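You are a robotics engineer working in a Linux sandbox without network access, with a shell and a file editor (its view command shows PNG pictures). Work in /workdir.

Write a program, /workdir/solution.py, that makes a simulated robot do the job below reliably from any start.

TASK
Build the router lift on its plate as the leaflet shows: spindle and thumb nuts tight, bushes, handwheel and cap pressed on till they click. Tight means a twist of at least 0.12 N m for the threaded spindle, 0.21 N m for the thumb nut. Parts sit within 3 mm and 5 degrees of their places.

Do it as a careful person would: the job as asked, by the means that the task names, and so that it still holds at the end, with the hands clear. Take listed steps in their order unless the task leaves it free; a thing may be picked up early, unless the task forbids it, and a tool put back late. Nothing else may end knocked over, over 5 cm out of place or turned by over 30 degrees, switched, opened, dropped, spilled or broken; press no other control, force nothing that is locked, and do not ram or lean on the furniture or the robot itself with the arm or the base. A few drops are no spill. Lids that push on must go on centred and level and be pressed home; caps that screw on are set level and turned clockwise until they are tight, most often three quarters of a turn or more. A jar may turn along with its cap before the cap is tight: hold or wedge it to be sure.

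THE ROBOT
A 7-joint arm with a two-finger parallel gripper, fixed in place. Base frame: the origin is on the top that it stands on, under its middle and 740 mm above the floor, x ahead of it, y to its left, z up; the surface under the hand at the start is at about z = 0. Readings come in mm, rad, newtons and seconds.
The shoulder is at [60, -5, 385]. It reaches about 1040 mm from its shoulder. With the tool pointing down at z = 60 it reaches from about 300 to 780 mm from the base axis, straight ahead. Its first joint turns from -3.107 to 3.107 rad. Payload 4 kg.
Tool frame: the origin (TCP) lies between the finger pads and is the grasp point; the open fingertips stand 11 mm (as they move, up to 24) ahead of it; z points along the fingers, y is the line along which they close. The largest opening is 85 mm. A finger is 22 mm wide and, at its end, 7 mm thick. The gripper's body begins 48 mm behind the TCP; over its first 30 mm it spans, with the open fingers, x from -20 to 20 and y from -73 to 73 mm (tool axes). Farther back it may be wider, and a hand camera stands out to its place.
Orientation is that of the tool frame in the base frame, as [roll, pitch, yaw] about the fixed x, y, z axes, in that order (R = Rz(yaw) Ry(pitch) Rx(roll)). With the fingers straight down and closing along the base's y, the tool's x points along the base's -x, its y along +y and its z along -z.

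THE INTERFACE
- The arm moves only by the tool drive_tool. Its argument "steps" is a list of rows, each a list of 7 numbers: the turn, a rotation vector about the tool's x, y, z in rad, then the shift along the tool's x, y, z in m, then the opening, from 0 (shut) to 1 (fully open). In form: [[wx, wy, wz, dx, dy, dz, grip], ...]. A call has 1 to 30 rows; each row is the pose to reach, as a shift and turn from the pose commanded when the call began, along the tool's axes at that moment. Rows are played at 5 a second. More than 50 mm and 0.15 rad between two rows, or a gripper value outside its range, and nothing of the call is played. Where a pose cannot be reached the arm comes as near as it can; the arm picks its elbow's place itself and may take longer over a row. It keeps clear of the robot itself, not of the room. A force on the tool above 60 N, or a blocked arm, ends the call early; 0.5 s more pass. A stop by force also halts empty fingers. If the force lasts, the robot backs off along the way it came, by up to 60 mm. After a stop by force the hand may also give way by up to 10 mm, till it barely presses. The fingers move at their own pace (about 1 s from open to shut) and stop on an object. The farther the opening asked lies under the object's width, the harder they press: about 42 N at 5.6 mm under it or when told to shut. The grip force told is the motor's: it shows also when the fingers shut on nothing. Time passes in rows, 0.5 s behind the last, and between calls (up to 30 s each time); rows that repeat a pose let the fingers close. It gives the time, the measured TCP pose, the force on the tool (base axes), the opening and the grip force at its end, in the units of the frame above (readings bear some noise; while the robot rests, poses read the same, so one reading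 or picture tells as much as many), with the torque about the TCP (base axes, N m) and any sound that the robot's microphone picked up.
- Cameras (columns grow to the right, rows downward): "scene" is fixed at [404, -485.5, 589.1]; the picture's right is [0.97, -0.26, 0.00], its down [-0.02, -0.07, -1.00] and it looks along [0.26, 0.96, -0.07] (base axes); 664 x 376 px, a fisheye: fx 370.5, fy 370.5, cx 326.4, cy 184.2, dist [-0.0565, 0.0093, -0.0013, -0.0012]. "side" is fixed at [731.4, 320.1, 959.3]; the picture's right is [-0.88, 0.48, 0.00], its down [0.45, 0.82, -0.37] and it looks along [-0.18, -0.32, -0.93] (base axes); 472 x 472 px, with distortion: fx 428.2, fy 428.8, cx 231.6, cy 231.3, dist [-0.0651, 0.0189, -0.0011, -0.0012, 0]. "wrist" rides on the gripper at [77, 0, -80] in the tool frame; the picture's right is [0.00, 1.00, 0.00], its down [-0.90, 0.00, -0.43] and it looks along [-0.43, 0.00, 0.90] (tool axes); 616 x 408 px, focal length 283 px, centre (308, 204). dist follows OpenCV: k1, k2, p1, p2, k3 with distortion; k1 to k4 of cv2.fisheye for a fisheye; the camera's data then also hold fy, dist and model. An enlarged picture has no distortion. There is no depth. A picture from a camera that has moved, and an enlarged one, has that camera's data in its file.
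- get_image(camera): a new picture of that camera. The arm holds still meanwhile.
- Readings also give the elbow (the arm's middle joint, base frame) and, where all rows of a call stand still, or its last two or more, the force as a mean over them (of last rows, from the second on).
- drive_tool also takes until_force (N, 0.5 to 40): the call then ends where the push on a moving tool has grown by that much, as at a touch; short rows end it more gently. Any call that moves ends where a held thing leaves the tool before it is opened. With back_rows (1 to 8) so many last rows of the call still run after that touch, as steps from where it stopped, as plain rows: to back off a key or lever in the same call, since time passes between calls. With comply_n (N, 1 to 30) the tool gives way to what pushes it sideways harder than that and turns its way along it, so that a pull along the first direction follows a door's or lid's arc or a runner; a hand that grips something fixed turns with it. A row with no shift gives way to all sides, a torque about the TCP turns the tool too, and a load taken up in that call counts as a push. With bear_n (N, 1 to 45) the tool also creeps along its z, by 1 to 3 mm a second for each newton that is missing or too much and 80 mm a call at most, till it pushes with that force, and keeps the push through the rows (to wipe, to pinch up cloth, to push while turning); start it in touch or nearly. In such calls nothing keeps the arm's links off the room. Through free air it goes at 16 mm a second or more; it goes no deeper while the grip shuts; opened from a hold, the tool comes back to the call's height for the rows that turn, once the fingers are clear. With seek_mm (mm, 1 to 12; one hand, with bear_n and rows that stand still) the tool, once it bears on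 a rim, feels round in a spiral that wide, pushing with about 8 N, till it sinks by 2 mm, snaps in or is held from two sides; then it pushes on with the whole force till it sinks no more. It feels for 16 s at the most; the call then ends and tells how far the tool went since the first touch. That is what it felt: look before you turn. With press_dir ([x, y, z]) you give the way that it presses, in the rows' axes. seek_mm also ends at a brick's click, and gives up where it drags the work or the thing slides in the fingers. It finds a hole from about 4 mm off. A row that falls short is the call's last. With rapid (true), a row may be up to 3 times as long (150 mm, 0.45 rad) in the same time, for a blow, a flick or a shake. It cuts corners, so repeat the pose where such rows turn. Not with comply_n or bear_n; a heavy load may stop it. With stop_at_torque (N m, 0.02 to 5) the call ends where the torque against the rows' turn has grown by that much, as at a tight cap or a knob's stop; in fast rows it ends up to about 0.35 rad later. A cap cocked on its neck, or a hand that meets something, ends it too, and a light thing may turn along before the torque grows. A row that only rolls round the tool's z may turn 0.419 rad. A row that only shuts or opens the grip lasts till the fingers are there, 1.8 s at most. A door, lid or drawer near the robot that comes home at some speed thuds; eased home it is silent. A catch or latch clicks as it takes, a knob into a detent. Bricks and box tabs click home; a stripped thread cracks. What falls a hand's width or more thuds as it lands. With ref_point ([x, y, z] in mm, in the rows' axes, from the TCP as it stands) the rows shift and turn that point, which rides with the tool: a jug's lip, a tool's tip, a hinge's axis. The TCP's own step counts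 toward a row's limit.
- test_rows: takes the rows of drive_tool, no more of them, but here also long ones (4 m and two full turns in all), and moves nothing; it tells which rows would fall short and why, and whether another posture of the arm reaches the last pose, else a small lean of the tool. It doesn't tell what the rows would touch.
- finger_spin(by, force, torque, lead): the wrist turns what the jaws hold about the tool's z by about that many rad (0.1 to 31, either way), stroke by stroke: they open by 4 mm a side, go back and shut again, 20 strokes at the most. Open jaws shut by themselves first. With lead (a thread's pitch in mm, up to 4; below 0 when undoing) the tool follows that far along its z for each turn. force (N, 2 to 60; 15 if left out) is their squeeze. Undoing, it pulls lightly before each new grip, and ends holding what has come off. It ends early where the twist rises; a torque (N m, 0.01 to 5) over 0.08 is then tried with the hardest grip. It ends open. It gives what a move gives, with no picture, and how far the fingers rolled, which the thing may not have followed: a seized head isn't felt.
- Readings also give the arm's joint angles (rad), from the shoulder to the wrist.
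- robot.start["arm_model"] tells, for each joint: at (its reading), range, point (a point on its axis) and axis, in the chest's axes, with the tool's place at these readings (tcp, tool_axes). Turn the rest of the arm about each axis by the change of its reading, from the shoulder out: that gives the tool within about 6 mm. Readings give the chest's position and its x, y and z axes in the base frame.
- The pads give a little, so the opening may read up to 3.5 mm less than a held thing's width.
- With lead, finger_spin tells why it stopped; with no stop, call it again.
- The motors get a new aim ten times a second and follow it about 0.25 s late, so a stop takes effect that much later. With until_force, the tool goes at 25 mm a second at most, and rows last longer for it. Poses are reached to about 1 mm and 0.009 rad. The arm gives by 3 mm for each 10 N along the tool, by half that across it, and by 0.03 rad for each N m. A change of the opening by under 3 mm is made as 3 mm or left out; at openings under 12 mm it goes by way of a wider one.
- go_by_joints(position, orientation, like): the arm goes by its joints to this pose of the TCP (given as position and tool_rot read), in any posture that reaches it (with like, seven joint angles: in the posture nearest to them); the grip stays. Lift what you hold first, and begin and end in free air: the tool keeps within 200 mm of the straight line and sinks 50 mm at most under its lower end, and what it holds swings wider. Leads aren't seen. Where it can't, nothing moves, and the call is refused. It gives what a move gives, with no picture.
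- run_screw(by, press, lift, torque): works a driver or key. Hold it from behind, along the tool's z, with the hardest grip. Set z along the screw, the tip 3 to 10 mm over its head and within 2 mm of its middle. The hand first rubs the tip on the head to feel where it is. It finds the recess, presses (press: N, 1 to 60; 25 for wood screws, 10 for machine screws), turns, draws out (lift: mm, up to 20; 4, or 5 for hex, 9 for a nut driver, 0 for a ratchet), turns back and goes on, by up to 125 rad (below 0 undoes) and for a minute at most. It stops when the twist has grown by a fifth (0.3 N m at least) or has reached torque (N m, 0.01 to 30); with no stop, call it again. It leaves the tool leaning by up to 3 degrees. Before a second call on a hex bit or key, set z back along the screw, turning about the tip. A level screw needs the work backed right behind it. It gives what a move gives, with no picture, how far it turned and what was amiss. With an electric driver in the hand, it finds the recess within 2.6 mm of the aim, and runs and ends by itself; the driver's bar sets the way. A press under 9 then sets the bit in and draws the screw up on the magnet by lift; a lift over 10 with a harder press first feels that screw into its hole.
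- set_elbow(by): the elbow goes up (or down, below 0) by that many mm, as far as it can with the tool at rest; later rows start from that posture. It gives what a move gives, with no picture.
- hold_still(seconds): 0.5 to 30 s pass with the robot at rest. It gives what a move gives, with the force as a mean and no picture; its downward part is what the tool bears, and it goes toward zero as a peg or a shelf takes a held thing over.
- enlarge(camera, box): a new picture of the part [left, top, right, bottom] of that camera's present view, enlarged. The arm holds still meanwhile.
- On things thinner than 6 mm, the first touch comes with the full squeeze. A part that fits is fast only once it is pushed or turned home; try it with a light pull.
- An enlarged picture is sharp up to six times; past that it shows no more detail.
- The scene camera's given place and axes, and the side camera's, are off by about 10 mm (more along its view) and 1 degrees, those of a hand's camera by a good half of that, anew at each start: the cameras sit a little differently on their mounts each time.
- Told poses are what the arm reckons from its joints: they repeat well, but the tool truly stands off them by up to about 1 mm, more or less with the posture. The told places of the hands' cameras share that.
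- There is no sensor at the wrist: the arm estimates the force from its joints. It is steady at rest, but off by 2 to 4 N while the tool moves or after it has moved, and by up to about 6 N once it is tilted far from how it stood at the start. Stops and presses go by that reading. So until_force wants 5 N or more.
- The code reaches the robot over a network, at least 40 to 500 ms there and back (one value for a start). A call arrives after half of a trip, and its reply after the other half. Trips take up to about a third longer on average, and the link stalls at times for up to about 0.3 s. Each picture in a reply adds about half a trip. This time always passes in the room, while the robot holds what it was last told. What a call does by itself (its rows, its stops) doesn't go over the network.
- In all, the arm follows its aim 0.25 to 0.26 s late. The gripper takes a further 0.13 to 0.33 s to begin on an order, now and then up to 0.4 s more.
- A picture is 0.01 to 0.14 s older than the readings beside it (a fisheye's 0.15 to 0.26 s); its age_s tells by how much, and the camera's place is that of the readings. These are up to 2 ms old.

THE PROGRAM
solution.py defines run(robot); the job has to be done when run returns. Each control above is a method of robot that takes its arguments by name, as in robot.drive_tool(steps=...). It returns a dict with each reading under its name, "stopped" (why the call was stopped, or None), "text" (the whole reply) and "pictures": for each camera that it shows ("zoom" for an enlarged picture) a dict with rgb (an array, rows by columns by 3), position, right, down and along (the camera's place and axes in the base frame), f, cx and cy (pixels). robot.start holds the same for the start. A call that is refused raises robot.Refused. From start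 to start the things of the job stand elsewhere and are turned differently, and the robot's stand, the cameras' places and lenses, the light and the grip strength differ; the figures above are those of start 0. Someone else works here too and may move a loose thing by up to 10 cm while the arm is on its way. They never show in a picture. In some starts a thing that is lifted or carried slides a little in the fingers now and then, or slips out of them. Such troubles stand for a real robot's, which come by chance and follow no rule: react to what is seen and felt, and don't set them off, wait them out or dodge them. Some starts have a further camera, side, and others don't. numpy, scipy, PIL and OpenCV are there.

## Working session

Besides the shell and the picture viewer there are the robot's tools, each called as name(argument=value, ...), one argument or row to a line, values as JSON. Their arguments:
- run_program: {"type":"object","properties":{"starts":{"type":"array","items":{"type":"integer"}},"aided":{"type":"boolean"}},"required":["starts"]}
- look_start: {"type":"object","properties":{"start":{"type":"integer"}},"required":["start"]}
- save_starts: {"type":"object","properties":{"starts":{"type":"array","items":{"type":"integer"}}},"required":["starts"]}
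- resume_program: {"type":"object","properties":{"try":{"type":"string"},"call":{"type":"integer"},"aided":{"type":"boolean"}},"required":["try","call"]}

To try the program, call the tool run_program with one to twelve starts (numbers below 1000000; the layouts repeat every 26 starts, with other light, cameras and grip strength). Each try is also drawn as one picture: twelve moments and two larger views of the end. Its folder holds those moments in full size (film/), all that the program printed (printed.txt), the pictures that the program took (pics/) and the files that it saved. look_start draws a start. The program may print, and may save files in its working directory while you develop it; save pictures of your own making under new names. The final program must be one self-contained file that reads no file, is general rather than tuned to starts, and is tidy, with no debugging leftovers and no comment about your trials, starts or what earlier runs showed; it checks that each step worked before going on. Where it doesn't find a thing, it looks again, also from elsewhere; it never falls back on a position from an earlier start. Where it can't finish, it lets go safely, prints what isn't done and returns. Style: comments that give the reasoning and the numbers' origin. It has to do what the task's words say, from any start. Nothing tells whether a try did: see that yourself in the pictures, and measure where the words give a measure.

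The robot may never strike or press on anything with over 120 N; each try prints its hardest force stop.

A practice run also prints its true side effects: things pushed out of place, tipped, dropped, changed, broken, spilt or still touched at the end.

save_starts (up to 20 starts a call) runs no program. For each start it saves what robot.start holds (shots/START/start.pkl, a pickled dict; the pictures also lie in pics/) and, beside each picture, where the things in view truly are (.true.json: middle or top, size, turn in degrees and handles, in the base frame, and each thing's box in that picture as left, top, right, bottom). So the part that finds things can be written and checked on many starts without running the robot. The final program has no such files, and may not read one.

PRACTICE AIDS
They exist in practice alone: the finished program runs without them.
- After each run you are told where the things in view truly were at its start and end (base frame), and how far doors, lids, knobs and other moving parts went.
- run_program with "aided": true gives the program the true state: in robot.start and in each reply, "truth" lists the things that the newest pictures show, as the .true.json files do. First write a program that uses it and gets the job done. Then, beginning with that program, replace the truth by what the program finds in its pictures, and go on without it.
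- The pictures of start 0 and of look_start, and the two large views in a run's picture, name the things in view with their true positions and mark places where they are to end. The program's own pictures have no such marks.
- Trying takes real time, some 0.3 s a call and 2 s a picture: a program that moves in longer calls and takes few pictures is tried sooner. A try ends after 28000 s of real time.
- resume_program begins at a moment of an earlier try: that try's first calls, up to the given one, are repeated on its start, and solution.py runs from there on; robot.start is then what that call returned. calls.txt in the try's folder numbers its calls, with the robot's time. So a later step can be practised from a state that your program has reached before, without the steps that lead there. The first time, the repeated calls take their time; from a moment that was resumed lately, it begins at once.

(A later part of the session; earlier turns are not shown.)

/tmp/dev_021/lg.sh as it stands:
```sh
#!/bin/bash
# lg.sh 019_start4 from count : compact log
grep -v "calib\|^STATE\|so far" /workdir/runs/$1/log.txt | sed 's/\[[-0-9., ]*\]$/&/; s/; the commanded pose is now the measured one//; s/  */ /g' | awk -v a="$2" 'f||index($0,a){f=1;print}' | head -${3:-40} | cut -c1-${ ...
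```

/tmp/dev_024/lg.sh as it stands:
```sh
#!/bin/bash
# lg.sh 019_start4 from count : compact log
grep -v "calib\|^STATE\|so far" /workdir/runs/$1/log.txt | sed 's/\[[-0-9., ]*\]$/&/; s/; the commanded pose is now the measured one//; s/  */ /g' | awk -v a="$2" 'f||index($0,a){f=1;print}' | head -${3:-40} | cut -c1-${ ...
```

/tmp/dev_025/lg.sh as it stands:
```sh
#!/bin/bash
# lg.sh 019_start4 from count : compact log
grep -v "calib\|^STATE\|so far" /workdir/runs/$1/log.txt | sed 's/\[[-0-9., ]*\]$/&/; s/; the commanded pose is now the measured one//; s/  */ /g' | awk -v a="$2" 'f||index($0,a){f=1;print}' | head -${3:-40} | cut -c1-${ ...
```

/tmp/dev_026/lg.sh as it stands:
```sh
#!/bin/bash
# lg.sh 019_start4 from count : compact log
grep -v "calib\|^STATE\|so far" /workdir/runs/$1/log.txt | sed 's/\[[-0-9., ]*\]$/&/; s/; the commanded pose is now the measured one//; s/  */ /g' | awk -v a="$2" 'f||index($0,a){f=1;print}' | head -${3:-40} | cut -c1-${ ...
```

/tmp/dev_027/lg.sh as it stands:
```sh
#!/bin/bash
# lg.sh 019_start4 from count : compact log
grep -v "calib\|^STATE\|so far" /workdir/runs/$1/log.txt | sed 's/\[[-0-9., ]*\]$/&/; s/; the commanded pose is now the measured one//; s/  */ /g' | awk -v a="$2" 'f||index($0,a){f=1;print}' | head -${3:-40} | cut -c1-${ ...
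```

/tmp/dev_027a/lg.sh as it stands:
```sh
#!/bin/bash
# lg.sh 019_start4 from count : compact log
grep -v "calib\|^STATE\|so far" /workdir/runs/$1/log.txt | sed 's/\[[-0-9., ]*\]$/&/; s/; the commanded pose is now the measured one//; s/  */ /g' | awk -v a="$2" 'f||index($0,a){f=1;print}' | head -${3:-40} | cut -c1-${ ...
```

run_program(
  starts=[104,105,106,107,108,109,110,112,113,114,115,116],
  aided=true,
)

```text
start 104: the program ran to its end; ended at 1863 s after 689 calls; force stops 0; side effects: none; picture: runs/027_start104/film.png
truly, at the start (base frame, mm): lift carriage middle [657.0, -241.0, 31.0], turned 135.0 degrees; lift bridge middle [576.0, 53.0, 33.0], turned 135.0 degrees; thrust bearing middle [675.0, -102.0, 26.0], turned 135.0 degrees; brass collar middle [718.0, -60.0, 29.0], turned 135.0 degrees; scale ring middle [456.0, 202.0, 24.0], turned 135.0 degrees; guide rod middle [304.0, 57.0, 79.0], turned 135.0 degrees; rubber buffer middle [725.0, -152.0, 24.0], turned 135.0 degrees; pillar tube middle [354.0, 106.0, 74.0], turned 135.0 degrees; pillar washer middle [399.0, 152.0, 33.0], turned 135.0 degrees; guide rod middle [262.0, 99.0, 79.0], turned 135.0 degrees; rubber buffer middle [774.0, -201.0, 24.0], turned 135.0 degrees; pillar tube middle [311.0, 149.0, 74.0], turned 135.0 degrees; pillar washer middle [357.0, 195.0, 33.0], turned 135.0 degrees; threaded spindle middle [219.0, 142.0, 92.0], turned 135.0 degrees; handwheel middle [403.0, 255.0, 37.0], turned 135.0 degrees; hub cap middle [350.0, 308.0, 28.0], turned 135.0 degrees
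truly, at the end (base frame, mm): lift carriage middle [496.0, -29.0, 69.0], turned 135.0 degrees; lift bridge middle [471.0, -53.0, 142.0], turned 135.0 degrees; thrust bearing middle [471.0, -53.0, 44.0], turned -171.0 degrees; brass collar middle [471.0, -53.0, 146.0], turned -174.0 degrees; scale ring middle [471.0, -52.0, 160.0], turned -178.0 degrees; guide rod middle [513.0, -95.0, 89.0], turned 122.0 degrees; rubber buffer middle [513.0, -95.0, 54.0], turned 140.0 degrees; pillar tube middle [545.0, -128.0, 83.0], turned 112.0 degrees; pillar washer middle [610.0, -59.0, 40.0], turned 13.0 degrees; guide rod middle [429.0, -10.0, 89.0], turned -161.0 degrees; rubber buffer middle [429.0, -10.0, 54.0], turned -118.0 degrees; pillar tube middle [397.0, 21.0, 83.0], turned -164.0 degrees; pillar washer middle [397.0, 21.0, 149.0], turned 178.0 degrees; threaded spindle middle [471.0, -53.0, 112.0], turned 158.0 degrees; handwheel middle [471.0, -53.0, 183.0], turned 144.0 degrees; hub cap middle [471.0, -53.0, 204.0], turned 132.0 degrees
('FAILED', [(13, 'it is nowhere to be seen')])

start 105: the program ran to its end; ended at 1640 s after 627 calls; force stops 0; side effects: none; picture: runs/027_start105/film.png
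truly, at the start (base frame, mm): lift carriage middle [728.0, -170.0, 31.0], turned 135.0 degrees; lift bridge middle [647.0, 124.0, 33.0], turned 135.0 degrees; thrust bearing middle [746.0, -32.0, 26.0], turned 135.0 degrees; brass collar middle [788.0, 11.0, 29.0], turned 135.0 degrees; scale ring middle [527.0, 272.0, 24.0], turned 135.0 degrees; guide rod middle [375.0, 127.0, 79.0], turned 135.0 degrees; rubber buffer middle [796.0, -81.0, 24.0], turned 135.0 degrees; pillar tube middle [424.0, 177.0, 74.0], turned 135.0 degrees; pillar washer middle [470.0, 223.0, 33.0], turned 135.0 degrees; guide rod middle [332.0, 170.0, 79.0], turned 135.0 degrees; rubber buffer middle [845.0, -130.0, 24.0], turned 135.0 degrees; pillar tube middle [382.0, 219.0, 74.0], turned 135.0 degrees; pillar washer middle [428.0, 265.0, 33.0], turned 135.0 degrees; threaded spindle middle [290.0, 212.0, 92.0], turned 135.0 degrees; handwheel middle [474.0, 325.0, 37.0], turned 135.0 degrees; hub cap middle [421.0, 378.0, 28.0], turned 135.0 degrees
truly, at the end (base frame, mm): lift carriage middle [566.0, 41.0, 69.0], turned 135.0 degrees; lift bridge middle [542.0, 17.0, 142.0], turned 136.0 degrees; thrust bearing middle [541.0, 17.0, 44.0], turned -179.0 degrees; brass collar middle [542.0, 17.0, 146.0], turned 179.0 degrees; scale ring middle [542.0, 17.0, 160.0], turned 179.0 degrees; guide rod middle [584.0, -25.0, 89.0], turned 119.0 degrees; rubber buffer middle [584.0, -26.0, 54.0], turned 140.0 degrees; pillar tube middle [616.0, -57.0, 83.0], turned 109.0 degrees; pillar washer middle [616.0, -57.0, 149.0], turned 122.0 degrees; guide rod middle [499.0, 59.0, 89.0], turned 179.0 degrees; rubber buffer middle [499.0, 59.0, 54.0], turned -135.0 degrees; pillar tube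 middle [467.0, 91.0, 83.0], turned -169.0 degrees; pillar washer middle [466.0, 90.0, 149.0], turned 175.0 degrees; threaded spindle middle [542.0, 17.0, 112.0], turned 146.0 degrees; handwheel middle [542.0, 17.0, 183.0], turned 144.0 degrees; hub cap middle [542.0, 17.0, 204.0], turned 139.0 degrees
DONE

start 106: the program ran to its end; ended at 1727 s after 604 calls; force stops 0; side effects: none; picture: runs/027_start106/film.png
truly, at the start (base frame, mm): lift carriage middle [693.0, -135.0, 31.0], turned 135.0 degrees; lift bridge middle [612.0, 159.0, 33.0], turned 135.0 degrees; thrust bearing middle [711.0, 4.0, 26.0], turned 135.0 degrees; brass collar middle [753.0, 46.0, 29.0], turned 135.0 degrees; scale ring middle [491.0, 308.0, 24.0], turned 135.0 degrees; guide rod middle [339.0, 163.0, 79.0], turned 135.0 degrees; rubber buffer middle [760.0, -46.0, 24.0], turned 135.0 degrees; pillar tube middle [389.0, 212.0, 74.0], turned 135.0 degrees; pillar washer middle [435.0, 258.0, 33.0], turned 135.0 degrees; guide rod middle [297.0, 205.0, 79.0], turned 135.0 degrees; rubber buffer middle [810.0, -95.0, 24.0], turned 135.0 degrees; pillar tube middle [346.0, 255.0, 74.0], turned 135.0 degrees; pillar washer middle [392.0, 301.0, 33.0], turned 135.0 degrees; threaded spindle middle [255.0, 248.0, 92.0], turned 135.0 degrees; handwheel middle [438.0, 361.0, 37.0], turned 135.0 degrees; hub cap middle [385.0, 414.0, 28.0], turned 135.0 degrees
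truly, at the end (base frame, mm): lift carriage middle [530.0, 77.0, 69.0], turned 135.0 degrees; lift bridge middle [506.0, 53.0, 142.0], turned 135.0 degrees; thrust bearing middle [505.0, 52.0, 44.0], turned 180.0 degrees; brass collar middle [506.0, 53.0, 146.0], turned 176.0 degrees; scale ring middle [505.0, 53.0, 160.0], turned -173.0 degrees; guide rod middle [548.0, 10.0, 89.0], turned 104.0 degrees; rubber buffer middle [548.0, 10.0, 54.0], turned 135.0 degrees; pillar tube middle [579.0, -22.0, 83.0], turned 103.0 degrees; pillar washer middle [580.0, -22.0, 149.0], turned 84.0 degrees; guide rod middle [463.0, 95.0, 89.0], turned -174.0 degrees; rubber buffer middle [463.0, 95.0, 54.0], turned -135.0 degrees; pillar tube middle [431.0, 126.0, 83.0], turned -155.0 degrees; pillar washer middle [431.0, 126.0, 149.0], turned -38.0 degrees; threaded spindle middle [505.0, 52.0, 112.0], turned 130.0 degrees; handwheel middle [505.0, 52.0, 183.0], turned 136.0 degrees; hub cap middle [505.0, 52.0, 203.0], turned 128.0 degrees
DONE

start 107: the program ran to its end; ended at 2226 s after 770 calls; force stops 0; side effects: none; picture: runs/027_start107/film.png
truly, at the start (base frame, mm): lift carriage middle [693.0, -276.0, 31.0], turned 135.0 degrees; lift bridge middle [612.0, 18.0, 33.0], turned 135.0 degrees; thrust bearing middle [711.0, -138.0, 26.0], turned 135.0 degrees; brass collar middle [753.0, -95.0, 29.0], turned 135.0 degrees; scale ring middle [491.0, 166.0, 24.0], turned 135.0 degrees; guide rod middle [339.0, 21.0, 79.0], turned 135.0 degrees; rubber buffer middle [760.0, -187.0, 24.0], turned 135.0 degrees; pillar tube middle [389.0, 71.0, 74.0], turned 135.0 degrees; pillar washer middle [435.0, 117.0, 33.0], turned 135.0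 degrees; guide rod middle [297.0, 64.0, 79.0], turned 135.0 degrees; rubber buffer middle [810.0, -237.0, 24.0], turned 135.0 degrees; pillar tube middle [346.0, 113.0, 74.0], turned 135.0 degrees; pillar washer middle [392.0, 159.0, 33.0], turned 135.0 degrees; threaded spindle middle [255.0, 106.0, 92.0], turned 135.0 degrees; handwheel middle [438.0, 219.0, 37.0], turned 135.0 degrees; hub cap middle [385.0, 272.0, 28.0], turned 135.0 degrees
truly, at the end (base frame, mm): lift carriage middle [530.0, -64.0, 69.0], turned 135.0 degrees; lift bridge middle [506.0, -88.0, 142.0], turned 135.0 degrees; thrust bearing middle [505.0, -88.0, 44.0], turned -168.0 degrees; brass collar middle [506.0, -88.0, 146.0], turned -172.0 degrees; scale ring middle [506.0, -88.0, 160.0], turned -103.0 degrees; guide rod middle [548.0, -131.0, 89.0], turned 129.0 degrees; rubber buffer middle [548.0, -131.0, 54.0], turned 152.0 degrees; pillar tube middle [580.0, -163.0, 83.0], turned 122.0 degrees; pillar washer middle [580.0, -163.0, 149.0], turned 108.0 degrees; guide rod middle [463.0, -46.0, 89.0], turned 28.0 degrees; rubber buffer middle [464.0, -46.0, 54.0], turned -117.0 degrees; pillar tube middle [432.0, -15.0, 83.0], turned -157.0 degrees; pillar washer middle [431.0, -15.0, 149.0], turned -157.0 degrees; threaded spindle middle [506.0, -88.0, 112.0], turned 158.0 degrees; handwheel middle [506.0, -88.0, 183.0], turned 148.0 degrees; hub cap middle [506.0, -88.0, 204.0], turned 141.0 degrees
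DONE

start 108: the program ran to its end; ended at 1652 s after 627 calls; force stops 0; side effects: none; picture: runs/027_start108/film.png
truly, at the start (base frame, mm): lift carriage middle [728.0, -170.0, 31.0], turned 135.0 degrees; lift bridge middle [647.0, 124.0, 33.0], turned 135.0 degrees; thrust bearing middle [746.0, -32.0, 26.0], turned 135.0 degrees; brass collar middle [788.0, 11.0, 29.0], turned 135.0 degrees; scale ring middle [527.0, 272.0, 24.0], turned 135.0 degrees; guide rod middle [375.0, 127.0, 79.0], turned 135.0 degrees; rubber buffer middle [796.0, -81.0, 24.0], turned 135.0 degrees; pillar tube middle [424.0, 177.0, 74.0], turned 135.0 degrees; pillar washer middle [470.0, 223.0, 33.0], turned 135.0 degrees; guide rod middle [332.0, 170.0, 79.0], turned 135.0 degrees; rubber buffer middle [845.0, -130.0, 24.0], turned 135.0 degrees; pillar tube middle [382.0, 219.0, 74.0], turned 135.0 degrees; pillar washer middle [428.0, 265.0, 33.0], turned 135.0 degrees; threaded spindle middle [290.0, 212.0, 92.0], turned 135.0 degrees; handwheel middle [474.0, 325.0, 37.0], turned 135.0 degrees; hub cap middle [421.0, 378.0, 28.0], turned 135.0 degrees
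truly, at the end (base frame, mm): lift carriage middle [566.0, 42.0, 69.0], turned 134.0 degrees; lift bridge middle [541.0, 18.0, 142.0], turned 134.0 degrees; thrust bearing middle [541.0, 17.0, 44.0], turned 180.0 degrees; brass collar middle [541.0, 18.0, 146.0], turned 179.0 degrees; scale ring middle [541.0, 18.0, 160.0], turned 179.0 degrees; guide rod middle [583.0, -25.0, 89.0], turned 123.0 degrees; rubber buffer middle [584.0, -25.0, 54.0], turned 145.0 degrees; pillar tube middle [615.0, -57.0, 83.0], turned 116.0 degrees; pillar washer middle [615.0, -56.0, 149.0], turned 108.0 degrees; guide rod middle [499.0, 60.0, 89.0], turned -137.0 degrees; rubber buffer middle [498.0, 60.0, 54.0], turned -140.0 degrees; pillar tube middle [466.0, 92.0, 83.0], turned -168.0 degrees; pillar washer middle [466.0, 92.0, 149.0], turned 175.0 degrees; threaded spindle middle [541.0, 18.0, 112.0], turned 142.0 degrees; handwheel middle [541.0, 18.0, 183.0], turned 143.0 degrees; hub cap middle [541.0, 18.0, 204.0], turned 125.0 degrees
DONE

start 109: the program ran to its end; ended at 1794 s after 677 calls; force stops 0; side effects: none; picture: runs/027_start109/film.png
truly, at the start (base frame, mm): lift carriage middle [728.0, -240.0, 31.0], turned 135.0 degrees; lift bridge middle [647.0, 53.0, 33.0], turned 135.0 degrees; thrust bearing middle [746.0, -102.0, 26.0], turned 135.0 degrees; brass collar middle [788.0, -60.0, 29.0], turned 135.0 degrees; scale ring middle [527.0, 202.0, 24.0], turned 135.0 degrees; guide rod middle [375.0, 57.0, 79.0], turned 135.0 degrees; rubber buffer middle [796.0, -152.0, 24.0], turned 135.0 degrees; pillar tube middle [424.0, 106.0, 74.0], turned 135.0 degrees; pillar washer middle [470.0, 152.0, 33.0], turned 135.0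 degrees; guide rod middle [332.0, 99.0, 79.0], turned 135.0 degrees; rubber buffer middle [845.0, -201.0, 24.0], turned 135.0 degrees; pillar tube middle [382.0, 149.0, 74.0], turned 135.0 degrees; pillar washer middle [428.0, 195.0, 33.0], turned 135.0 degrees; threaded spindle middle [290.0, 142.0, 92.0], turned 135.0 degrees; handwheel middle [474.0, 255.0, 37.0], turned 135.0 degrees; hub cap middle [421.0, 308.0, 28.0], turned 135.0 degrees
truly, at the end (base frame, mm): lift carriage middle [566.0, -29.0, 69.0], turned 135.0 degrees; lift bridge middle [541.0, -53.0, 142.0], turned 135.0 degrees; thrust bearing middle [541.0, -53.0, 44.0], turned -171.0 degrees; brass collar middle [542.0, -53.0, 146.0], turned -174.0 degrees; scale ring middle [542.0, -53.0, 160.0], turned -174.0 degrees; guide rod middle [584.0, -96.0, 89.0], turned 124.0 degrees; rubber buffer middle [584.0, -96.0, 54.0], turned 147.0 degrees; pillar tube middle [616.0, -127.0, 83.0], turned 117.0 degrees; pillar washer middle [615.0, -127.0, 149.0], turned 114.0 degrees; guide rod middle [499.0, -11.0, 89.0], turned -142.0 degrees; rubber buffer middle [499.0, -11.0, 54.0], turned -121.0 degrees; pillar tube middle [467.0, 21.0, 83.0], turned -157.0 degrees; pillar washer middle [467.0, 21.0, 149.0], turned -158.0 degrees; threaded spindle middle [541.0, -53.0, 112.0], turned 158.0 degrees; handwheel middle [541.0, -53.0, 183.0], turned 149.0 degrees; hub cap middle [541.0, -53.0, 204.0], turned 170.0 degrees
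DONE

start 110: the program ran to its end; ended at 1074 s after 417 calls; force stops 0; side effects: none; picture: runs/027_start110/film.png
truly, at the start (base frame, mm): lift carriage middle [728.0, -170.0, 31.0], turned 135.0 degrees; lift bridge middle [647.0, 124.0, 33.0], turned 135.0 degrees; thrust bearing middle [746.0, -32.0, 26.0], turned 135.0 degrees; brass collar middle [788.0, 11.0, 29.0], turned 135.0 degrees; scale ring middle [527.0, 272.0, 24.0], turned 135.0 degrees; guide rod middle [375.0, 127.0, 79.0], turned 135.0 degrees; rubber buffer middle [795.0, -81.0, 24.0], turned 135.0 degrees; pillar tube middle [424.0, 177.0, 74.0], turned 135.0 degrees; pillar washer middle [470.0, 223.0, 33.0], turned 135.0 degrees; guide rod middle [332.0, 170.0, 79.0], turned 135.0 degrees; rubber buffer middle [845.0, -131.0, 24.0], turned 135.0 degrees; pillar tube middle [382.0, 219.0, 74.0], turned 135.0 degrees; pillar washer middle [428.0, 265.0, 33.0], turned 135.0 degrees; threaded spindle middle [290.0, 212.0, 92.0], turned 135.0 degrees; handwheel middle [474.0, 325.0, 37.0], turned 135.0 degrees; hub cap middle [421.0, 378.0, 28.0], turned 135.0 degrees
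truly, at the end (base frame, mm): lift carriage middle [567.0, 44.0, 69.0], turned 135.0 degrees; lift bridge middle [647.0, 124.0, 33.0], turned 135.0 degrees; thrust bearing middle [542.0, 18.0, 44.0], turned -178.0 degrees; brass collar middle [788.0, 11.0, 29.0], turned 135.0 degrees; scale ring middle [527.0, 272.0, 24.0], turned 135.0 degrees; guide rod middle [584.0, -23.0, 89.0], turned 113.0 degrees; rubber buffer middle [584.0, -24.0, 54.0], turned 44.0 degrees; pillar tube middle [424.0, 177.0, 74.0], turned 135.0 degrees; pillar washer middle [470.0, 223.0, 33.0], turned 135.0 degrees; guide rod middle [500.0, 62.0, 89.0], turned 180.0 degrees; rubber buffer middle [499.0, 62.0, 54.0], turned -114.0 degrees; pillar tube middle [382.0, 219.0, 74.0], turned 135.0 degrees; pillar washer middle [428.0, 265.0, 33.0], turned 135.0 degrees; threaded spindle middle [490.0, -84.0, 6.0], turned -138.0 degrees; handwheel middle [474.0, 325.0, 37.0], turned 135.0 degrees; hub cap middle [421.0, 378.0, 28.0], turned 135.0 degrees
('FAILED', [(8, 'it is nowhere to be seen')])

start 112: the program ran to its end; ended at 1508 s after 582 calls; force stops 0; side effects: none; picture: runs/027_start112/film.png
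truly, at the start (base frame, mm): lift carriage middle [728.0, -240.0, 31.0], turned 135.0 degrees; lift bridge middle [647.0, 53.0, 33.0], turned 135.0 degrees; thrust bearing middle [746.0, -102.0, 26.0], turned 135.0 degrees; brass collar middle [788.0, -60.0, 29.0], turned 135.0 degrees; scale ring middle [527.0, 202.0, 24.0], turned 135.0 degrees; guide rod middle [375.0, 57.0, 79.0], turned 135.0 degrees; rubber buffer middle [796.0, -152.0, 24.0], turned 135.0 degrees; pillar tube middle [424.0, 106.0, 74.0], turned 135.0 degrees; pillar washer middle [470.0, 152.0, 33.0], turned 135.0 degrees; guide rod middle [332.0, 99.0, 79.0], turned 135.0 degrees; rubber buffer middle [845.0, -201.0, 24.0], turned 135.0 degrees; pillar tube middle [382.0, 149.0, 74.0], turned 135.0 degrees; pillar washer middle [428.0, 195.0, 33.0], turned 135.0 degrees; threaded spindle middle [290.0, 142.0, 92.0], turned 135.0 degrees; handwheel middle [474.0, 255.0, 37.0], turned 135.0 degrees; hub cap middle [421.0, 308.0, 28.0], turned 135.0 degrees
truly, at the end (base frame, mm): lift carriage middle [565.0, -29.0, 69.0], turned 135.0 degrees; lift bridge middle [541.0, -53.0, 142.0], turned 135.0 degrees; thrust bearing middle [540.0, -53.0, 44.0], turned 160.0 degrees; brass collar middle [541.0, -53.0, 146.0], turned -175.0 degrees; scale ring middle [541.0, -53.0, 160.0], turned -175.0 degrees; guide rod middle [583.0, -96.0, 89.0], turned 121.0 degrees; rubber buffer middle [583.0, -95.0, 54.0], turned 146.0 degrees; pillar tube middle [615.0, -127.0, 83.0], turned 116.0 degrees; pillar washer middle [614.0, -127.0, 149.0], turned 114.0 degrees; guide rod middle [498.0, -10.0, 89.0], turned -158.0 degrees; rubber buffer middle [498.0, -10.0, 54.0], turned -122.0 degrees; pillar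 tube middle [466.0, 21.0, 83.0], turned -157.0 degrees; pillar washer middle [467.0, 21.0, 149.0], turned -177.0 degrees; threaded spindle middle [541.0, -53.0, 112.0], turned 149.0 degrees; handwheel middle [541.0, -53.0, 183.0], turned 104.0 degrees; hub cap middle [541.0, -53.0, 203.0], turned 139.0 degrees
DONE

start 113: the program ran to its end; ended at 1733 s after 653 calls; force stops 0; side effects: none; picture: runs/027_start113/film.png
truly, at the start (base frame, mm): lift carriage middle [728.0, -170.0, 31.0], turned 135.0 degrees; lift bridge middle [647.0, 124.0, 33.0], turned 135.0 degrees; thrust bearing middle [746.0, -32.0, 26.0], turned 135.0 degrees; brass collar middle [788.0, 11.0, 29.0], turned 135.0 degrees; scale ring middle [527.0, 272.0, 24.0], turned 135.0 degrees; guide rod middle [375.0, 127.0, 79.0], turned 135.0 degrees; rubber buffer middle [795.0, -81.0, 24.0], turned 135.0 degrees; pillar tube middle [424.0, 177.0, 74.0], turned 135.0 degrees; pillar washer middle [470.0, 223.0, 33.0], turned 135.0 degrees; guide rod middle [332.0, 170.0, 79.0], turned 135.0 degrees; rubber buffer middle [845.0, -131.0, 24.0], turned 135.0 degrees; pillar tube middle [382.0, 219.0, 74.0], turned 135.0 degrees; pillar washer middle [428.0, 265.0, 33.0], turned 135.0 degrees; threaded spindle middle [290.0, 212.0, 92.0], turned 135.0 degrees; handwheel middle [474.0, 325.0, 37.0], turned 135.0 degrees; hub cap middle [421.0, 378.0, 28.0], turned 135.0 degrees
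truly, at the end (base frame, mm): lift carriage middle [567.0, 41.0, 69.0], turned 135.0 degrees; lift bridge middle [542.0, 17.0, 142.0], turned 135.0 degrees; thrust bearing middle [542.0, 17.0, 44.0], turned -178.0 degrees; brass collar middle [543.0, 17.0, 146.0], turned 179.0 degrees; scale ring middle [543.0, 17.0, 160.0], turned 179.0 degrees; guide rod middle [584.0, -25.0, 89.0], turned 114.0 degrees; rubber buffer middle [585.0, -25.0, 54.0], turned 139.0 degrees; pillar tube middle [616.0, -57.0, 83.0], turned 113.0 degrees; pillar washer middle [617.0, -57.0, 149.0], turned 113.0 degrees; guide rod middle [500.0, 59.0, 89.0], turned -179.0 degrees; rubber buffer middle [500.0, 60.0, 54.0], turned -127.0 degrees; pillar tube middle [467.0, 90.0, 83.0], turned -157.0 degrees; pillar washer middle [467.0, 91.0, 149.0], turned -170.0 degrees; threaded spindle middle [542.0, 17.0, 112.0], turned 143.0 degrees; handwheel middle [542.0, 17.0, 183.0], turned 142.0 degrees; hub cap middle [542.0, 17.0, 204.0], turned 133.0 degrees
DONE

start 114: the program ran to its end; ended at 1606 s after 479 calls; force stops 0; side effects: none; picture: runs/027_start114/film.png
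truly, at the start (base frame, mm): lift carriage middle [728.0, -241.0, 31.0], turned 135.0 degrees; lift bridge middle [647.0, 53.0, 33.0], turned 135.0 degrees; thrust bearing middle [746.0, -103.0, 26.0], turned 135.0 degrees; brass collar middle [788.0, -60.0, 29.0], turned 135.0 degrees; scale ring middle [527.0, 202.0, 24.0], turned 135.0 degrees; guide rod middle [375.0, 57.0, 79.0], turned 135.0 degrees; rubber buffer middle [795.0, -152.0, 24.0], turned 135.0 degrees; pillar tube middle [424.0, 106.0, 74.0], turned 135.0 degrees; pillar washer middle [470.0, 152.0, 33.0], turned 135.0 degrees; guide rod middle [332.0, 99.0, 79.0], turned 135.0 degrees; rubber buffer middle [845.0, -202.0, 24.0], turned 135.0 degrees; pillar tube middle [382.0, 148.0, 74.0], turned 135.0 degrees; pillar washer middle [428.0, 194.0, 33.0], turned 135.0 degrees; threaded spindle middle [290.0, 141.0, 92.0], turned 135.0 degrees; handwheel middle [474.0, 255.0, 37.0], turned 135.0 degrees; hub cap middle [421.0, 308.0, 28.0], turned 135.0 degrees
truly, at the end (base frame, mm): lift carriage middle [566.0, -29.0, 69.0], turned 135.0 degrees; lift bridge middle [647.0, 53.0, 33.0], turned 135.0 degrees; thrust bearing middle [541.0, -53.0, 44.0], turned -172.0 degrees; brass collar middle [788.0, -60.0, 29.0], turned 135.0 degrees; scale ring middle [527.0, 202.0, 24.0], turned 135.0 degrees; guide rod middle [584.0, -96.0, 89.0], turned 125.0 degrees; rubber buffer middle [583.0, -96.0, 54.0], turned 148.0 degrees; pillar tube middle [424.0, 106.0, 74.0], turned 135.0 degrees; pillar washer middle [470.0, 152.0, 33.0], turned 135.0 degrees; guide rod middle [499.0, -11.0, 89.0], turned -140.0 degrees; rubber buffer middle [498.0, -11.0, 54.0], turned -119.0 degrees; pillar tube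 middle [382.0, 148.0, 74.0], turned 135.0 degrees; pillar washer middle [428.0, 194.0, 33.0], turned 135.0 degrees; threaded spindle middle [450.0, -85.0, 6.0], turned 51.0 degrees; handwheel middle [474.0, 255.0, 37.0], turned 135.0 degrees; hub cap middle [421.0, 308.0, 28.0], turned 135.0 degrees
('FAILED', [(8, 'it is nowhere to be seen')])

start 115: the program ran to its end; ended at 1840 s after 644 calls; force stops 0; side effects: none; picture: runs/027_start115/film.png
truly, at the start (base frame, mm): lift carriage middle [728.0, -170.0, 31.0], turned 135.0 degrees; lift bridge middle [647.0, 124.0, 33.0], turned 135.0 degrees; thrust bearing middle [746.0, -32.0, 26.0], turned 135.0 degrees; brass collar middle [788.0, 11.0, 29.0], turned 135.0 degrees; scale ring middle [527.0, 272.0, 24.0], turned 135.0 degrees; guide rod middle [375.0, 127.0, 79.0], turned 135.0 degrees; rubber buffer middle [796.0, -81.0, 24.0], turned 135.0 degrees; pillar tube middle [424.0, 177.0, 74.0], turned 135.0 degrees; pillar washer middle [470.0, 223.0, 33.0], turned 135.0 degrees; guide rod middle [332.0, 170.0, 79.0], turned 135.0 degrees; rubber buffer middle [845.0, -130.0, 24.0], turned 135.0 degrees; pillar tube middle [382.0, 219.0, 74.0], turned 135.0 degrees; pillar washer middle [428.0, 265.0, 33.0], turned 135.0 degrees; threaded spindle middle [290.0, 212.0, 92.0], turned 135.0 degrees; handwheel middle [474.0, 325.0, 37.0], turned 135.0 degrees; hub cap middle [421.0, 378.0, 28.0], turned 135.0 degrees
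truly, at the end (base frame, mm): lift carriage middle [566.0, 42.0, 69.0], turned 135.0 degrees; lift bridge middle [542.0, 17.0, 142.0], turned 135.0 degrees; thrust bearing middle [541.0, 18.0, 44.0], turned -178.0 degrees; brass collar middle [542.0, 18.0, 146.0], turned 180.0 degrees; scale ring middle [542.0, 18.0, 160.0], turned -180.0 degrees; guide rod middle [584.0, -25.0, 89.0], turned 125.0 degrees; rubber buffer middle [584.0, -25.0, 54.0], turned 138.0 degrees; pillar tube middle [615.0, -57.0, 83.0], turned 109.0 degrees; pillar washer middle [615.0, -57.0, 149.0], turned -26.0 degrees; guide rod middle [499.0, 60.0, 89.0], turned 177.0 degrees; rubber buffer middle [499.0, 60.0, 54.0], turned -142.0 degrees; pillar tube middle [468.0, 92.0, 83.0], turned -169.0 degrees; pillar washer middle [467.0, 92.0, 149.0], turned 150.0 degrees; threaded spindle middle [542.0, 18.0, 112.0], turned 143.0 degrees; handwheel middle [542.0, 18.0, 183.0], turned 144.0 degrees; hub cap middle [542.0, 18.0, 204.0], turned 133.0 degrees
DONE

start 116: the program ran to its end; ended at 1558 s after 606 calls; force stops 0; side effects: none; picture: runs/027_start116/film.png
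truly, at the start (base frame, mm): lift carriage middle [728.0, -240.0, 31.0], turned 135.0 degrees; lift bridge middle [647.0, 53.0, 33.0], turned 135.0 degrees; thrust bearing middle [746.0, -102.0, 26.0], turned 135.0 degrees; brass collar middle [788.0, -60.0, 29.0], turned 135.0 degrees; scale ring middle [527.0, 202.0, 24.0], turned 135.0 degrees; guide rod middle [375.0, 57.0, 79.0], turned 135.0 degrees; rubber buffer middle [796.0, -152.0, 24.0], turned 135.0 degrees; pillar tube middle [424.0, 106.0, 74.0], turned 135.0 degrees; pillar washer middle [470.0, 152.0, 33.0], turned 135.0 degrees; guide rod middle [332.0, 99.0, 79.0], turned 135.0 degrees; rubber buffer middle [845.0, -201.0, 24.0], turned 135.0 degrees; pillar tube middle [382.0, 149.0, 74.0], turned 135.0 degrees; pillar washer middle [428.0, 195.0, 33.0], turned 135.0 degrees; threaded spindle middle [290.0, 142.0, 92.0], turned 135.0 degrees; handwheel middle [474.0, 255.0, 37.0], turned 135.0 degrees; hub cap middle [421.0, 308.0, 28.0], turned 135.0 degrees
truly, at the end (base frame, mm): lift carriage middle [566.0, -29.0, 69.0], turned 134.0 degrees; lift bridge middle [540.0, -52.0, 142.0], turned 135.0 degrees; thrust bearing middle [540.0, -53.0, 44.0], turned -171.0 degrees; brass collar middle [541.0, -52.0, 146.0], turned -174.0 degrees; scale ring middle [541.0, -53.0, 160.0], turned -177.0 degrees; guide rod middle [583.0, -95.0, 89.0], turned 129.0 degrees; rubber buffer middle [583.0, -96.0, 54.0], turned 147.0 degrees; pillar tube middle [615.0, -127.0, 83.0], turned 118.0 degrees; pillar washer middle [615.0, -127.0, 149.0], turned 86.0 degrees; guide rod middle [499.0, -10.0, 89.0], turned -141.0 degrees; rubber buffer middle [498.0, -10.0, 54.0], turned -118.0 degrees; pillar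 tube middle [467.0, 21.0, 83.0], turned -159.0 degrees; pillar washer middle [466.0, 22.0, 149.0], turned -158.0 degrees; threaded spindle middle [541.0, -53.0, 112.0], turned 156.0 degrees; handwheel middle [541.0, -53.0, 183.0], turned 149.0 degrees; hub cap middle [541.0, -53.0, 204.0], turned 141.0 degrees
DONE
```

```bash
cd /workdir/dev; grep -c "" /workdir/runs/027_start110/log.txt; ./lg.sh 027_start110 "STEP 8" 50 150; echo; ./lg.sh 027_start114 "STEP 8" 40 150
```

```text
192
STEP 8 threaded spindle call 307 t 618.6 real 761 
[131] c313 leaflet
[132] c315 sight threaded spindle 1.0 [ 0.093 -0.245 0.002]
[133] c315 grasps 42 42 49.375
[134] c315 plan 49.375 14.0 -1.613 -0.0 67.0
[135] c319 sight threaded spindle 0.852 [-0.002 0.034 0.436]
[136] c322 gripped 11.6 39.5 -0.0 67.0 -1.613
[137] c325 held threaded spindle [0.48 0.42 0.316] [-0.173 -0.153 0.048] [-0.011 0.001 0. ] 8.0
[138] c326 sight carriage 0.848 [-0.674 -0.022 -0.091]
[139] c328 entry False 42.225 [-5.199 -3.312] [-2.7 -1.8 1.9]
[140] c329 down False 30.528 [-2.5 -1.9 1.8]
 <330 drive_tool> heard: pop [0.227, 0.737, 0.293, 1.714, -0.25, 0.752, -0.527] [536.5, 12.3, 151.4]
 <331 drive_tool> out of reach, approached as far as the arm can: row 1 (row 1: the arm can't take that pose from this posture; short by 0.0 mm and 0.
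TROUBLE the arm stopped: out of reach
[141] c335 sight threaded spindle 0.324 [3.323 0.171 0.167]
[142] c340 search 7 [85.86 85.72 84.536]
[143] c344 above [0. 0.6 0. 0.54 0.595 0.598 0.459 0.547 0. 0.578 0.543 0.551 0.357]
[144] c344 beside 0.6 [-8.86 29.841 4.911] 1.509
[145] c348 above [0.396 0.438 0. 0.329 0.4 0.373 0.339 0.498 0.387 0.482 0.507 0.387 0.467]
[146] c348 beside 0.507 [ 0.741 45.62 12.579] 1.604
[147] c352 above [0.506 0.525 0.227 0.709 0. 0.644 0.491 0. 0. 0.494 0.439 0.428 0.607]
[148] c352 beside 0.709 [-16.918 45.76 12.377] 1.657
[149] c354 sight threaded spindle 0.219 [0.08 0.362 0.004]
[150] c356 sight threaded spindle 0.365 [0.868 0.443 0.007]
[151] c361 search 7 [83.975 82.865 80.931]
[152] c367 above [0.365 0.419 0.348 0.358 0.416 0.375 0.493 0.408 0.443 0.431 0.382 0.469 0.498]
[153] c367 beside 0.498 [258.453 70.769 35.259] 1.888
[154] c371 above [0.485 0.543 0. 0.517 0.583 0.554 0.524 0.537 0.341 0.577 0.521 0.538 0.364]
[155] c371 beside 0.583 [-13.07 45.409 17.167] 1.586
[156] c375 above [0.3 0. 0.464 0. 0. 0. 0. 0. 0. 0. 0. 0.552 0.622]
[157] c375 beside 0.622 [278.597 69.932 45.282] 1.858
[158] c382 search 7 [93.67 92.456 82.984]
[159] c388 above [0.362 0.385 0.342 0.372 0.361 0.334 0.376 0. 0.376 0.371 0.351 0.428 0.517]
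[160] c388 beside 0.517 [244.516 71.056 37.159] 1.733
[161] c392 above [0.46 0.654 0.465 0.425 0.384 0.419 0.404 0.384 0.215 0.393 0.385 0.436 0. ]
[162] c392 beside 0.654 [-8.65 29.346 8.26 ] 1.505
[163] c396 above [0.435 0. 0. 0.453 0.417 0.451 0.54 0.516 0.474 0.334 0.533 0.47 0.406]
[164] c396 beside 0.54 [-5.751 30.503 59.105] 1.523
[165] c401 search 7 [90.607 88.265 87.898]
[166] c405 above [0.468 0.322 0.435 0.547 0.51 0.493 0.518 0.451 0.408 0.388 0.522 0.477 0.298]
[167] c405 beside 0.547 [-6.125 44.864 37.482] 1.554
[168] c411 above [0.456 0.249 0.413 0.488 0.657 0.655 0.642 0.56 0.63 0.544 0.457 0.549 0.474]
[169] c411 beside 0.657 [-6.101 30.412 8.161] 1.52
[170] c415 above [0.305 0.283 0.343 0.511 0.526 0.46 0.411 0.313 0.533 0.389 0.491 0.339 0.521]
[171] c415 beside 0.533 [38.673 41.179 87.88 ] 1.684
FAILED 8 threaded spindle it is nowhere to be seen
[172] c417 end

STEP 8 threaded spindle call 246 t 501.8 real 574 carry
[112] c252 leaflet
[113] c254 sight threaded spindle 0.969 [-0.315 0.208 -0. ]
[114] c254 grasps 42 42 49.375
[115] c254 plan 49.375 14.0 -1.806 -0.0 67.0
[116] c258 sight threaded spindle 0.806 [ 0.668 -0.193 0.021]
[117] c261 gripped 11.2 47.4 -0.0 67.0 -1.806
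 <264 drive_tool> heard: thud [0.023, 0.389, 0.147, 1.731, -0.07, 1.026, 0.887] [487.4, -33.1, 300.9]
TROUBLE forced carry drop at [ 53. 23. 283.]
[118] c269 sight threaded spindle 0.188 [ 0.627 0.475 -0.002]
[119] c274 search 5 [31.522 31.413 30.756]
[120] c280 above [0.356 0. 0. 0.409 0.552 0.358 0. 0. 0.424 0.439 0.35 0.554 0.45 ]
[121] c280 beside 0.552 [17.917 81.339 -0.057] 1.647
[122] c284 above [0.958 0. 0.554 0. 0.513 0.428 0. 0.459 0.567 0.427 0.421 0.375 0.428]
[123] c284 beside 0.958 [ 42.406 86.676 -16.356] 1.55
[124] c290 above [0.233 0.281 0.416 0.39 0. 0. 0. 0. 0.506 0. 0.39 0.567 0.565]
[125] c290 beside 0.565 [267.67 39.827 108.246] 0.021
[126] c290 grasps 76 0 -5.875
TROUBLE the hand can't get at it
[127] c296 search 5 [32.751 32.057 28.362]
[128] c300 above [0. 0.956 0.478 0.449 0.418 0. 0.472 0. 0. 0.388 0.334 0.426 0.352]
[129] c300 beside 0.956 [ 40.72 86.365 -13.815] 1.554
[130] c304 above [0. 0.303 0.434 0.335 0. 0. 0.404 0.32 0. 0.453 0. 0.296 0. ]
[131] c304 beside 0.453 [36.851 80.507 -0.712] 1.512
[132] c308 above [0.381 0.418 0.43 0.32 0. 0. 0. 0. 0.239 0. 0.32 0.429 0.576]
[133] c308 beside 0.576 [267.343 39.837 107.902] 0.012
[134] c308 grasps 76 0 -5.875
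TROUBLE the hand can't get at it
[135] c313 above [0.95 0.443 0.499 0.528 0.391 0. 0. 0.401 0. 0.417 0. ]
[136] c313 beside 0.95 [ 40.493 87.708 -11.994] 1.601
[137] c318 search 4 [30.64 28.614 27.583]
[138] c322 above [0. 0.882 0.541 0.52 0.532 0. 0. 0.42 0. 0.385 0.347 0.428 0. ]
[139] c322 beside 0.882 [ 42.362 86.687 -16.193] 1.553
[140] c326 above [0.312 0.468 0. 0. 0. 0.928 0. 0.42 0.376 0.331 0.353]
[141] c326 beside 0.928 [ 41.491 87.877 -13.386] 1.609
[142] c330 above [0. 0.385 0. 0.606 0.496 0.458 0.383 0. 0. 0.446 0.402 0.426 0.436]
[143] c330 beside 0.606 [ 1.757 81.265 -11.211] 1.715
[144] c330 grasps 78 0 -4.125
TROUBLE the hand can't get at it
[145] c338 search 5 [32.968 29.934 27.968]
```

```bash
cd /workdir/dev; ./lg.sh 027_start104 "STEP 13" 26 150; for s in 104 105 106 107 108 109 110 112 113 114 115 116; do echo "== $s"; grep "TROUBLE" /workdir/runs/027_start$s/log.txt | cut -c9-70 | uniq -c | tr '\n' ';' ; echo; done
```

```text
STEP 13 pillar washer call 398 t 842.7 real 1192 carry
[174] c403 leaflet
[175] c405 sight pillar washer 0.797 [0.227 0.464 0.061]
[176] c405 grasps 42 42 10.117
[177] c405 plan 9.867 14.0 -1.942 -0.0 5.5
[178] c407 sight pillar washer 0.903 [-0.257 0.13 0.029]
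[179] c410 gripped 20.5 45.1 -0.0 5.5 -1.942
 <413 drive_tool> heard: thud [-0.122, 0.574, 0.168, 1.705, -0.127, 0.874, 0.391] [515.9, -104.5, 225.1]
TROUBLE forced carry drop at [-68. 4. 206.]
[180] c418 sight pillar washer 0.446 [-0.315 -0.609 0.004]
[181] c423 search 2 [21.917 20.608 20.285]
[182] c427 above [0.513 0.637 0.282 0. 0. 0. 0. 0.465 0.583 0.571 0.732]
[183] c427 beside 0.732 [ -73.189 -101.156 26.276] 1.57
[184] c429 sight pillar washer 0.378 [ 0.428 -0.624 -0.006]
[185] c431 sight pillar washer 0.365 [ 0.035 0.177 -0.041]
[186] c436 search 7 [85.66 85.122 83.956]
[187] c440 above [0.676 0.755 0.654 0.663 0.75 0.786 0.679 0.315 0.506 0.59 0.61 ]
[188] c440 beside 0.786 [ 0.206 0.062 148.438] 0.358
[189] c444 above [0.601 0.714 0.909 0.69 0.893 0.504 0.938 0.821 0.399 0.788 0.546]
[190] c444 beside 0.938 [ 37.93 37.285 147.477] 1.011
[191] c448 above [0.516 0.322 0.471 0.784 0. 0.942 0.76 0.302 0.411 0.882 0.333]
[192] c448 beside 0.942 [-74.795 37.505 57.344] 1.567
[193] c455 search 7 [65.704 60.596 59.71 ]
[194] c459 above [1.473 1.469 1.436 1.443 1.443 1.449 1.435 1.45 1.438 1.097 1.084]
[195] c459 beside 1.473 [254.897 -94.759 13.44 ] 0.02
[196] c463 above [0.161 0.632 0.625 0.577 0.41 0.417 0.421 0.79 0.624 0.652 0.657]
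== 104
      1 forced lift drop at [-249. -177.   62.];      1 forced carry drop at [289.  34. 285.];      1 forced carry drop at [-68.   4. 206.];      2 it doesn't sit in its place;
== 105
      1 forced carry drop at [-48.  11. 171.];      1 forced lift drop at [194. -29. 135.];      1 forced carry drop at [247. -15. 208.];      1 it is no longer where it was seen;
== 106
      1 forced lift drop at [-320. -111.   54.];      1 forced carry drop at [  0. -76. 206.];      1 forced carry drop at [194. -53. 206.];
== 107
      1 forced carry drop at [ 50.  11. 255.];      1 it is no longer where it was seen;      1 forced carry drop at [ 16.  12. 209.];      1 forced lift drop at [ 265. -168.   61.];
== 108
      1 forced carry drop at [-94.  11. 290.];      1 forced lift drop at [196. -92.  52.];      1 forced carry drop at [144. -47. 208.];      1 the arm stopped: stopped in row 10: the held thing left the to;
== 109
      1 forced carry drop at [-70. -41. 203.];      1 forced lift drop at [314.  37. 120.];      1 forced carry drop at [190. -85. 239.];
== 110
      1 forced carry drop at [-57.   9. 186.];      2 the fingers met something;      1 the arm stopped: out of reach;
== 112
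      1 forced carry drop at [-157.  -94.  192.];      1 forced lift drop at [255.  41. 141.];      1 forced carry drop at [ 88. -32. 237.];
== 113
      1 forced carry drop at [-42.  18. 204.];      1 forced carry drop at [ 94.  11. 270.];      1 forced lift drop at [325. -31.  46.];
== 114
      1 forced lift drop at [-263.   37.   56.];      1 it is no longer where it was seen;      1 forced carry drop at [ 53.  23. 283.];      6 the hand can't get at it;
== 115
      1 forced lift drop at [196.  41. 146.];      1 forced carry drop at [-297. -103.  187.];      1 it is no longer where it was seen;      1 forced carry drop at [196. -95. 151.];      1 the arm stopped: stopped in row 3: the held thing left the too;      1 the arm stopped: stopped in row 5: the held thing left the too;
== 116
      1 forced carry drop at [  -0. -148.  205.];      1 forced lift drop at [ 190. -170.   39.];      1 forced carry drop at [ 90.  15. 189.];
```

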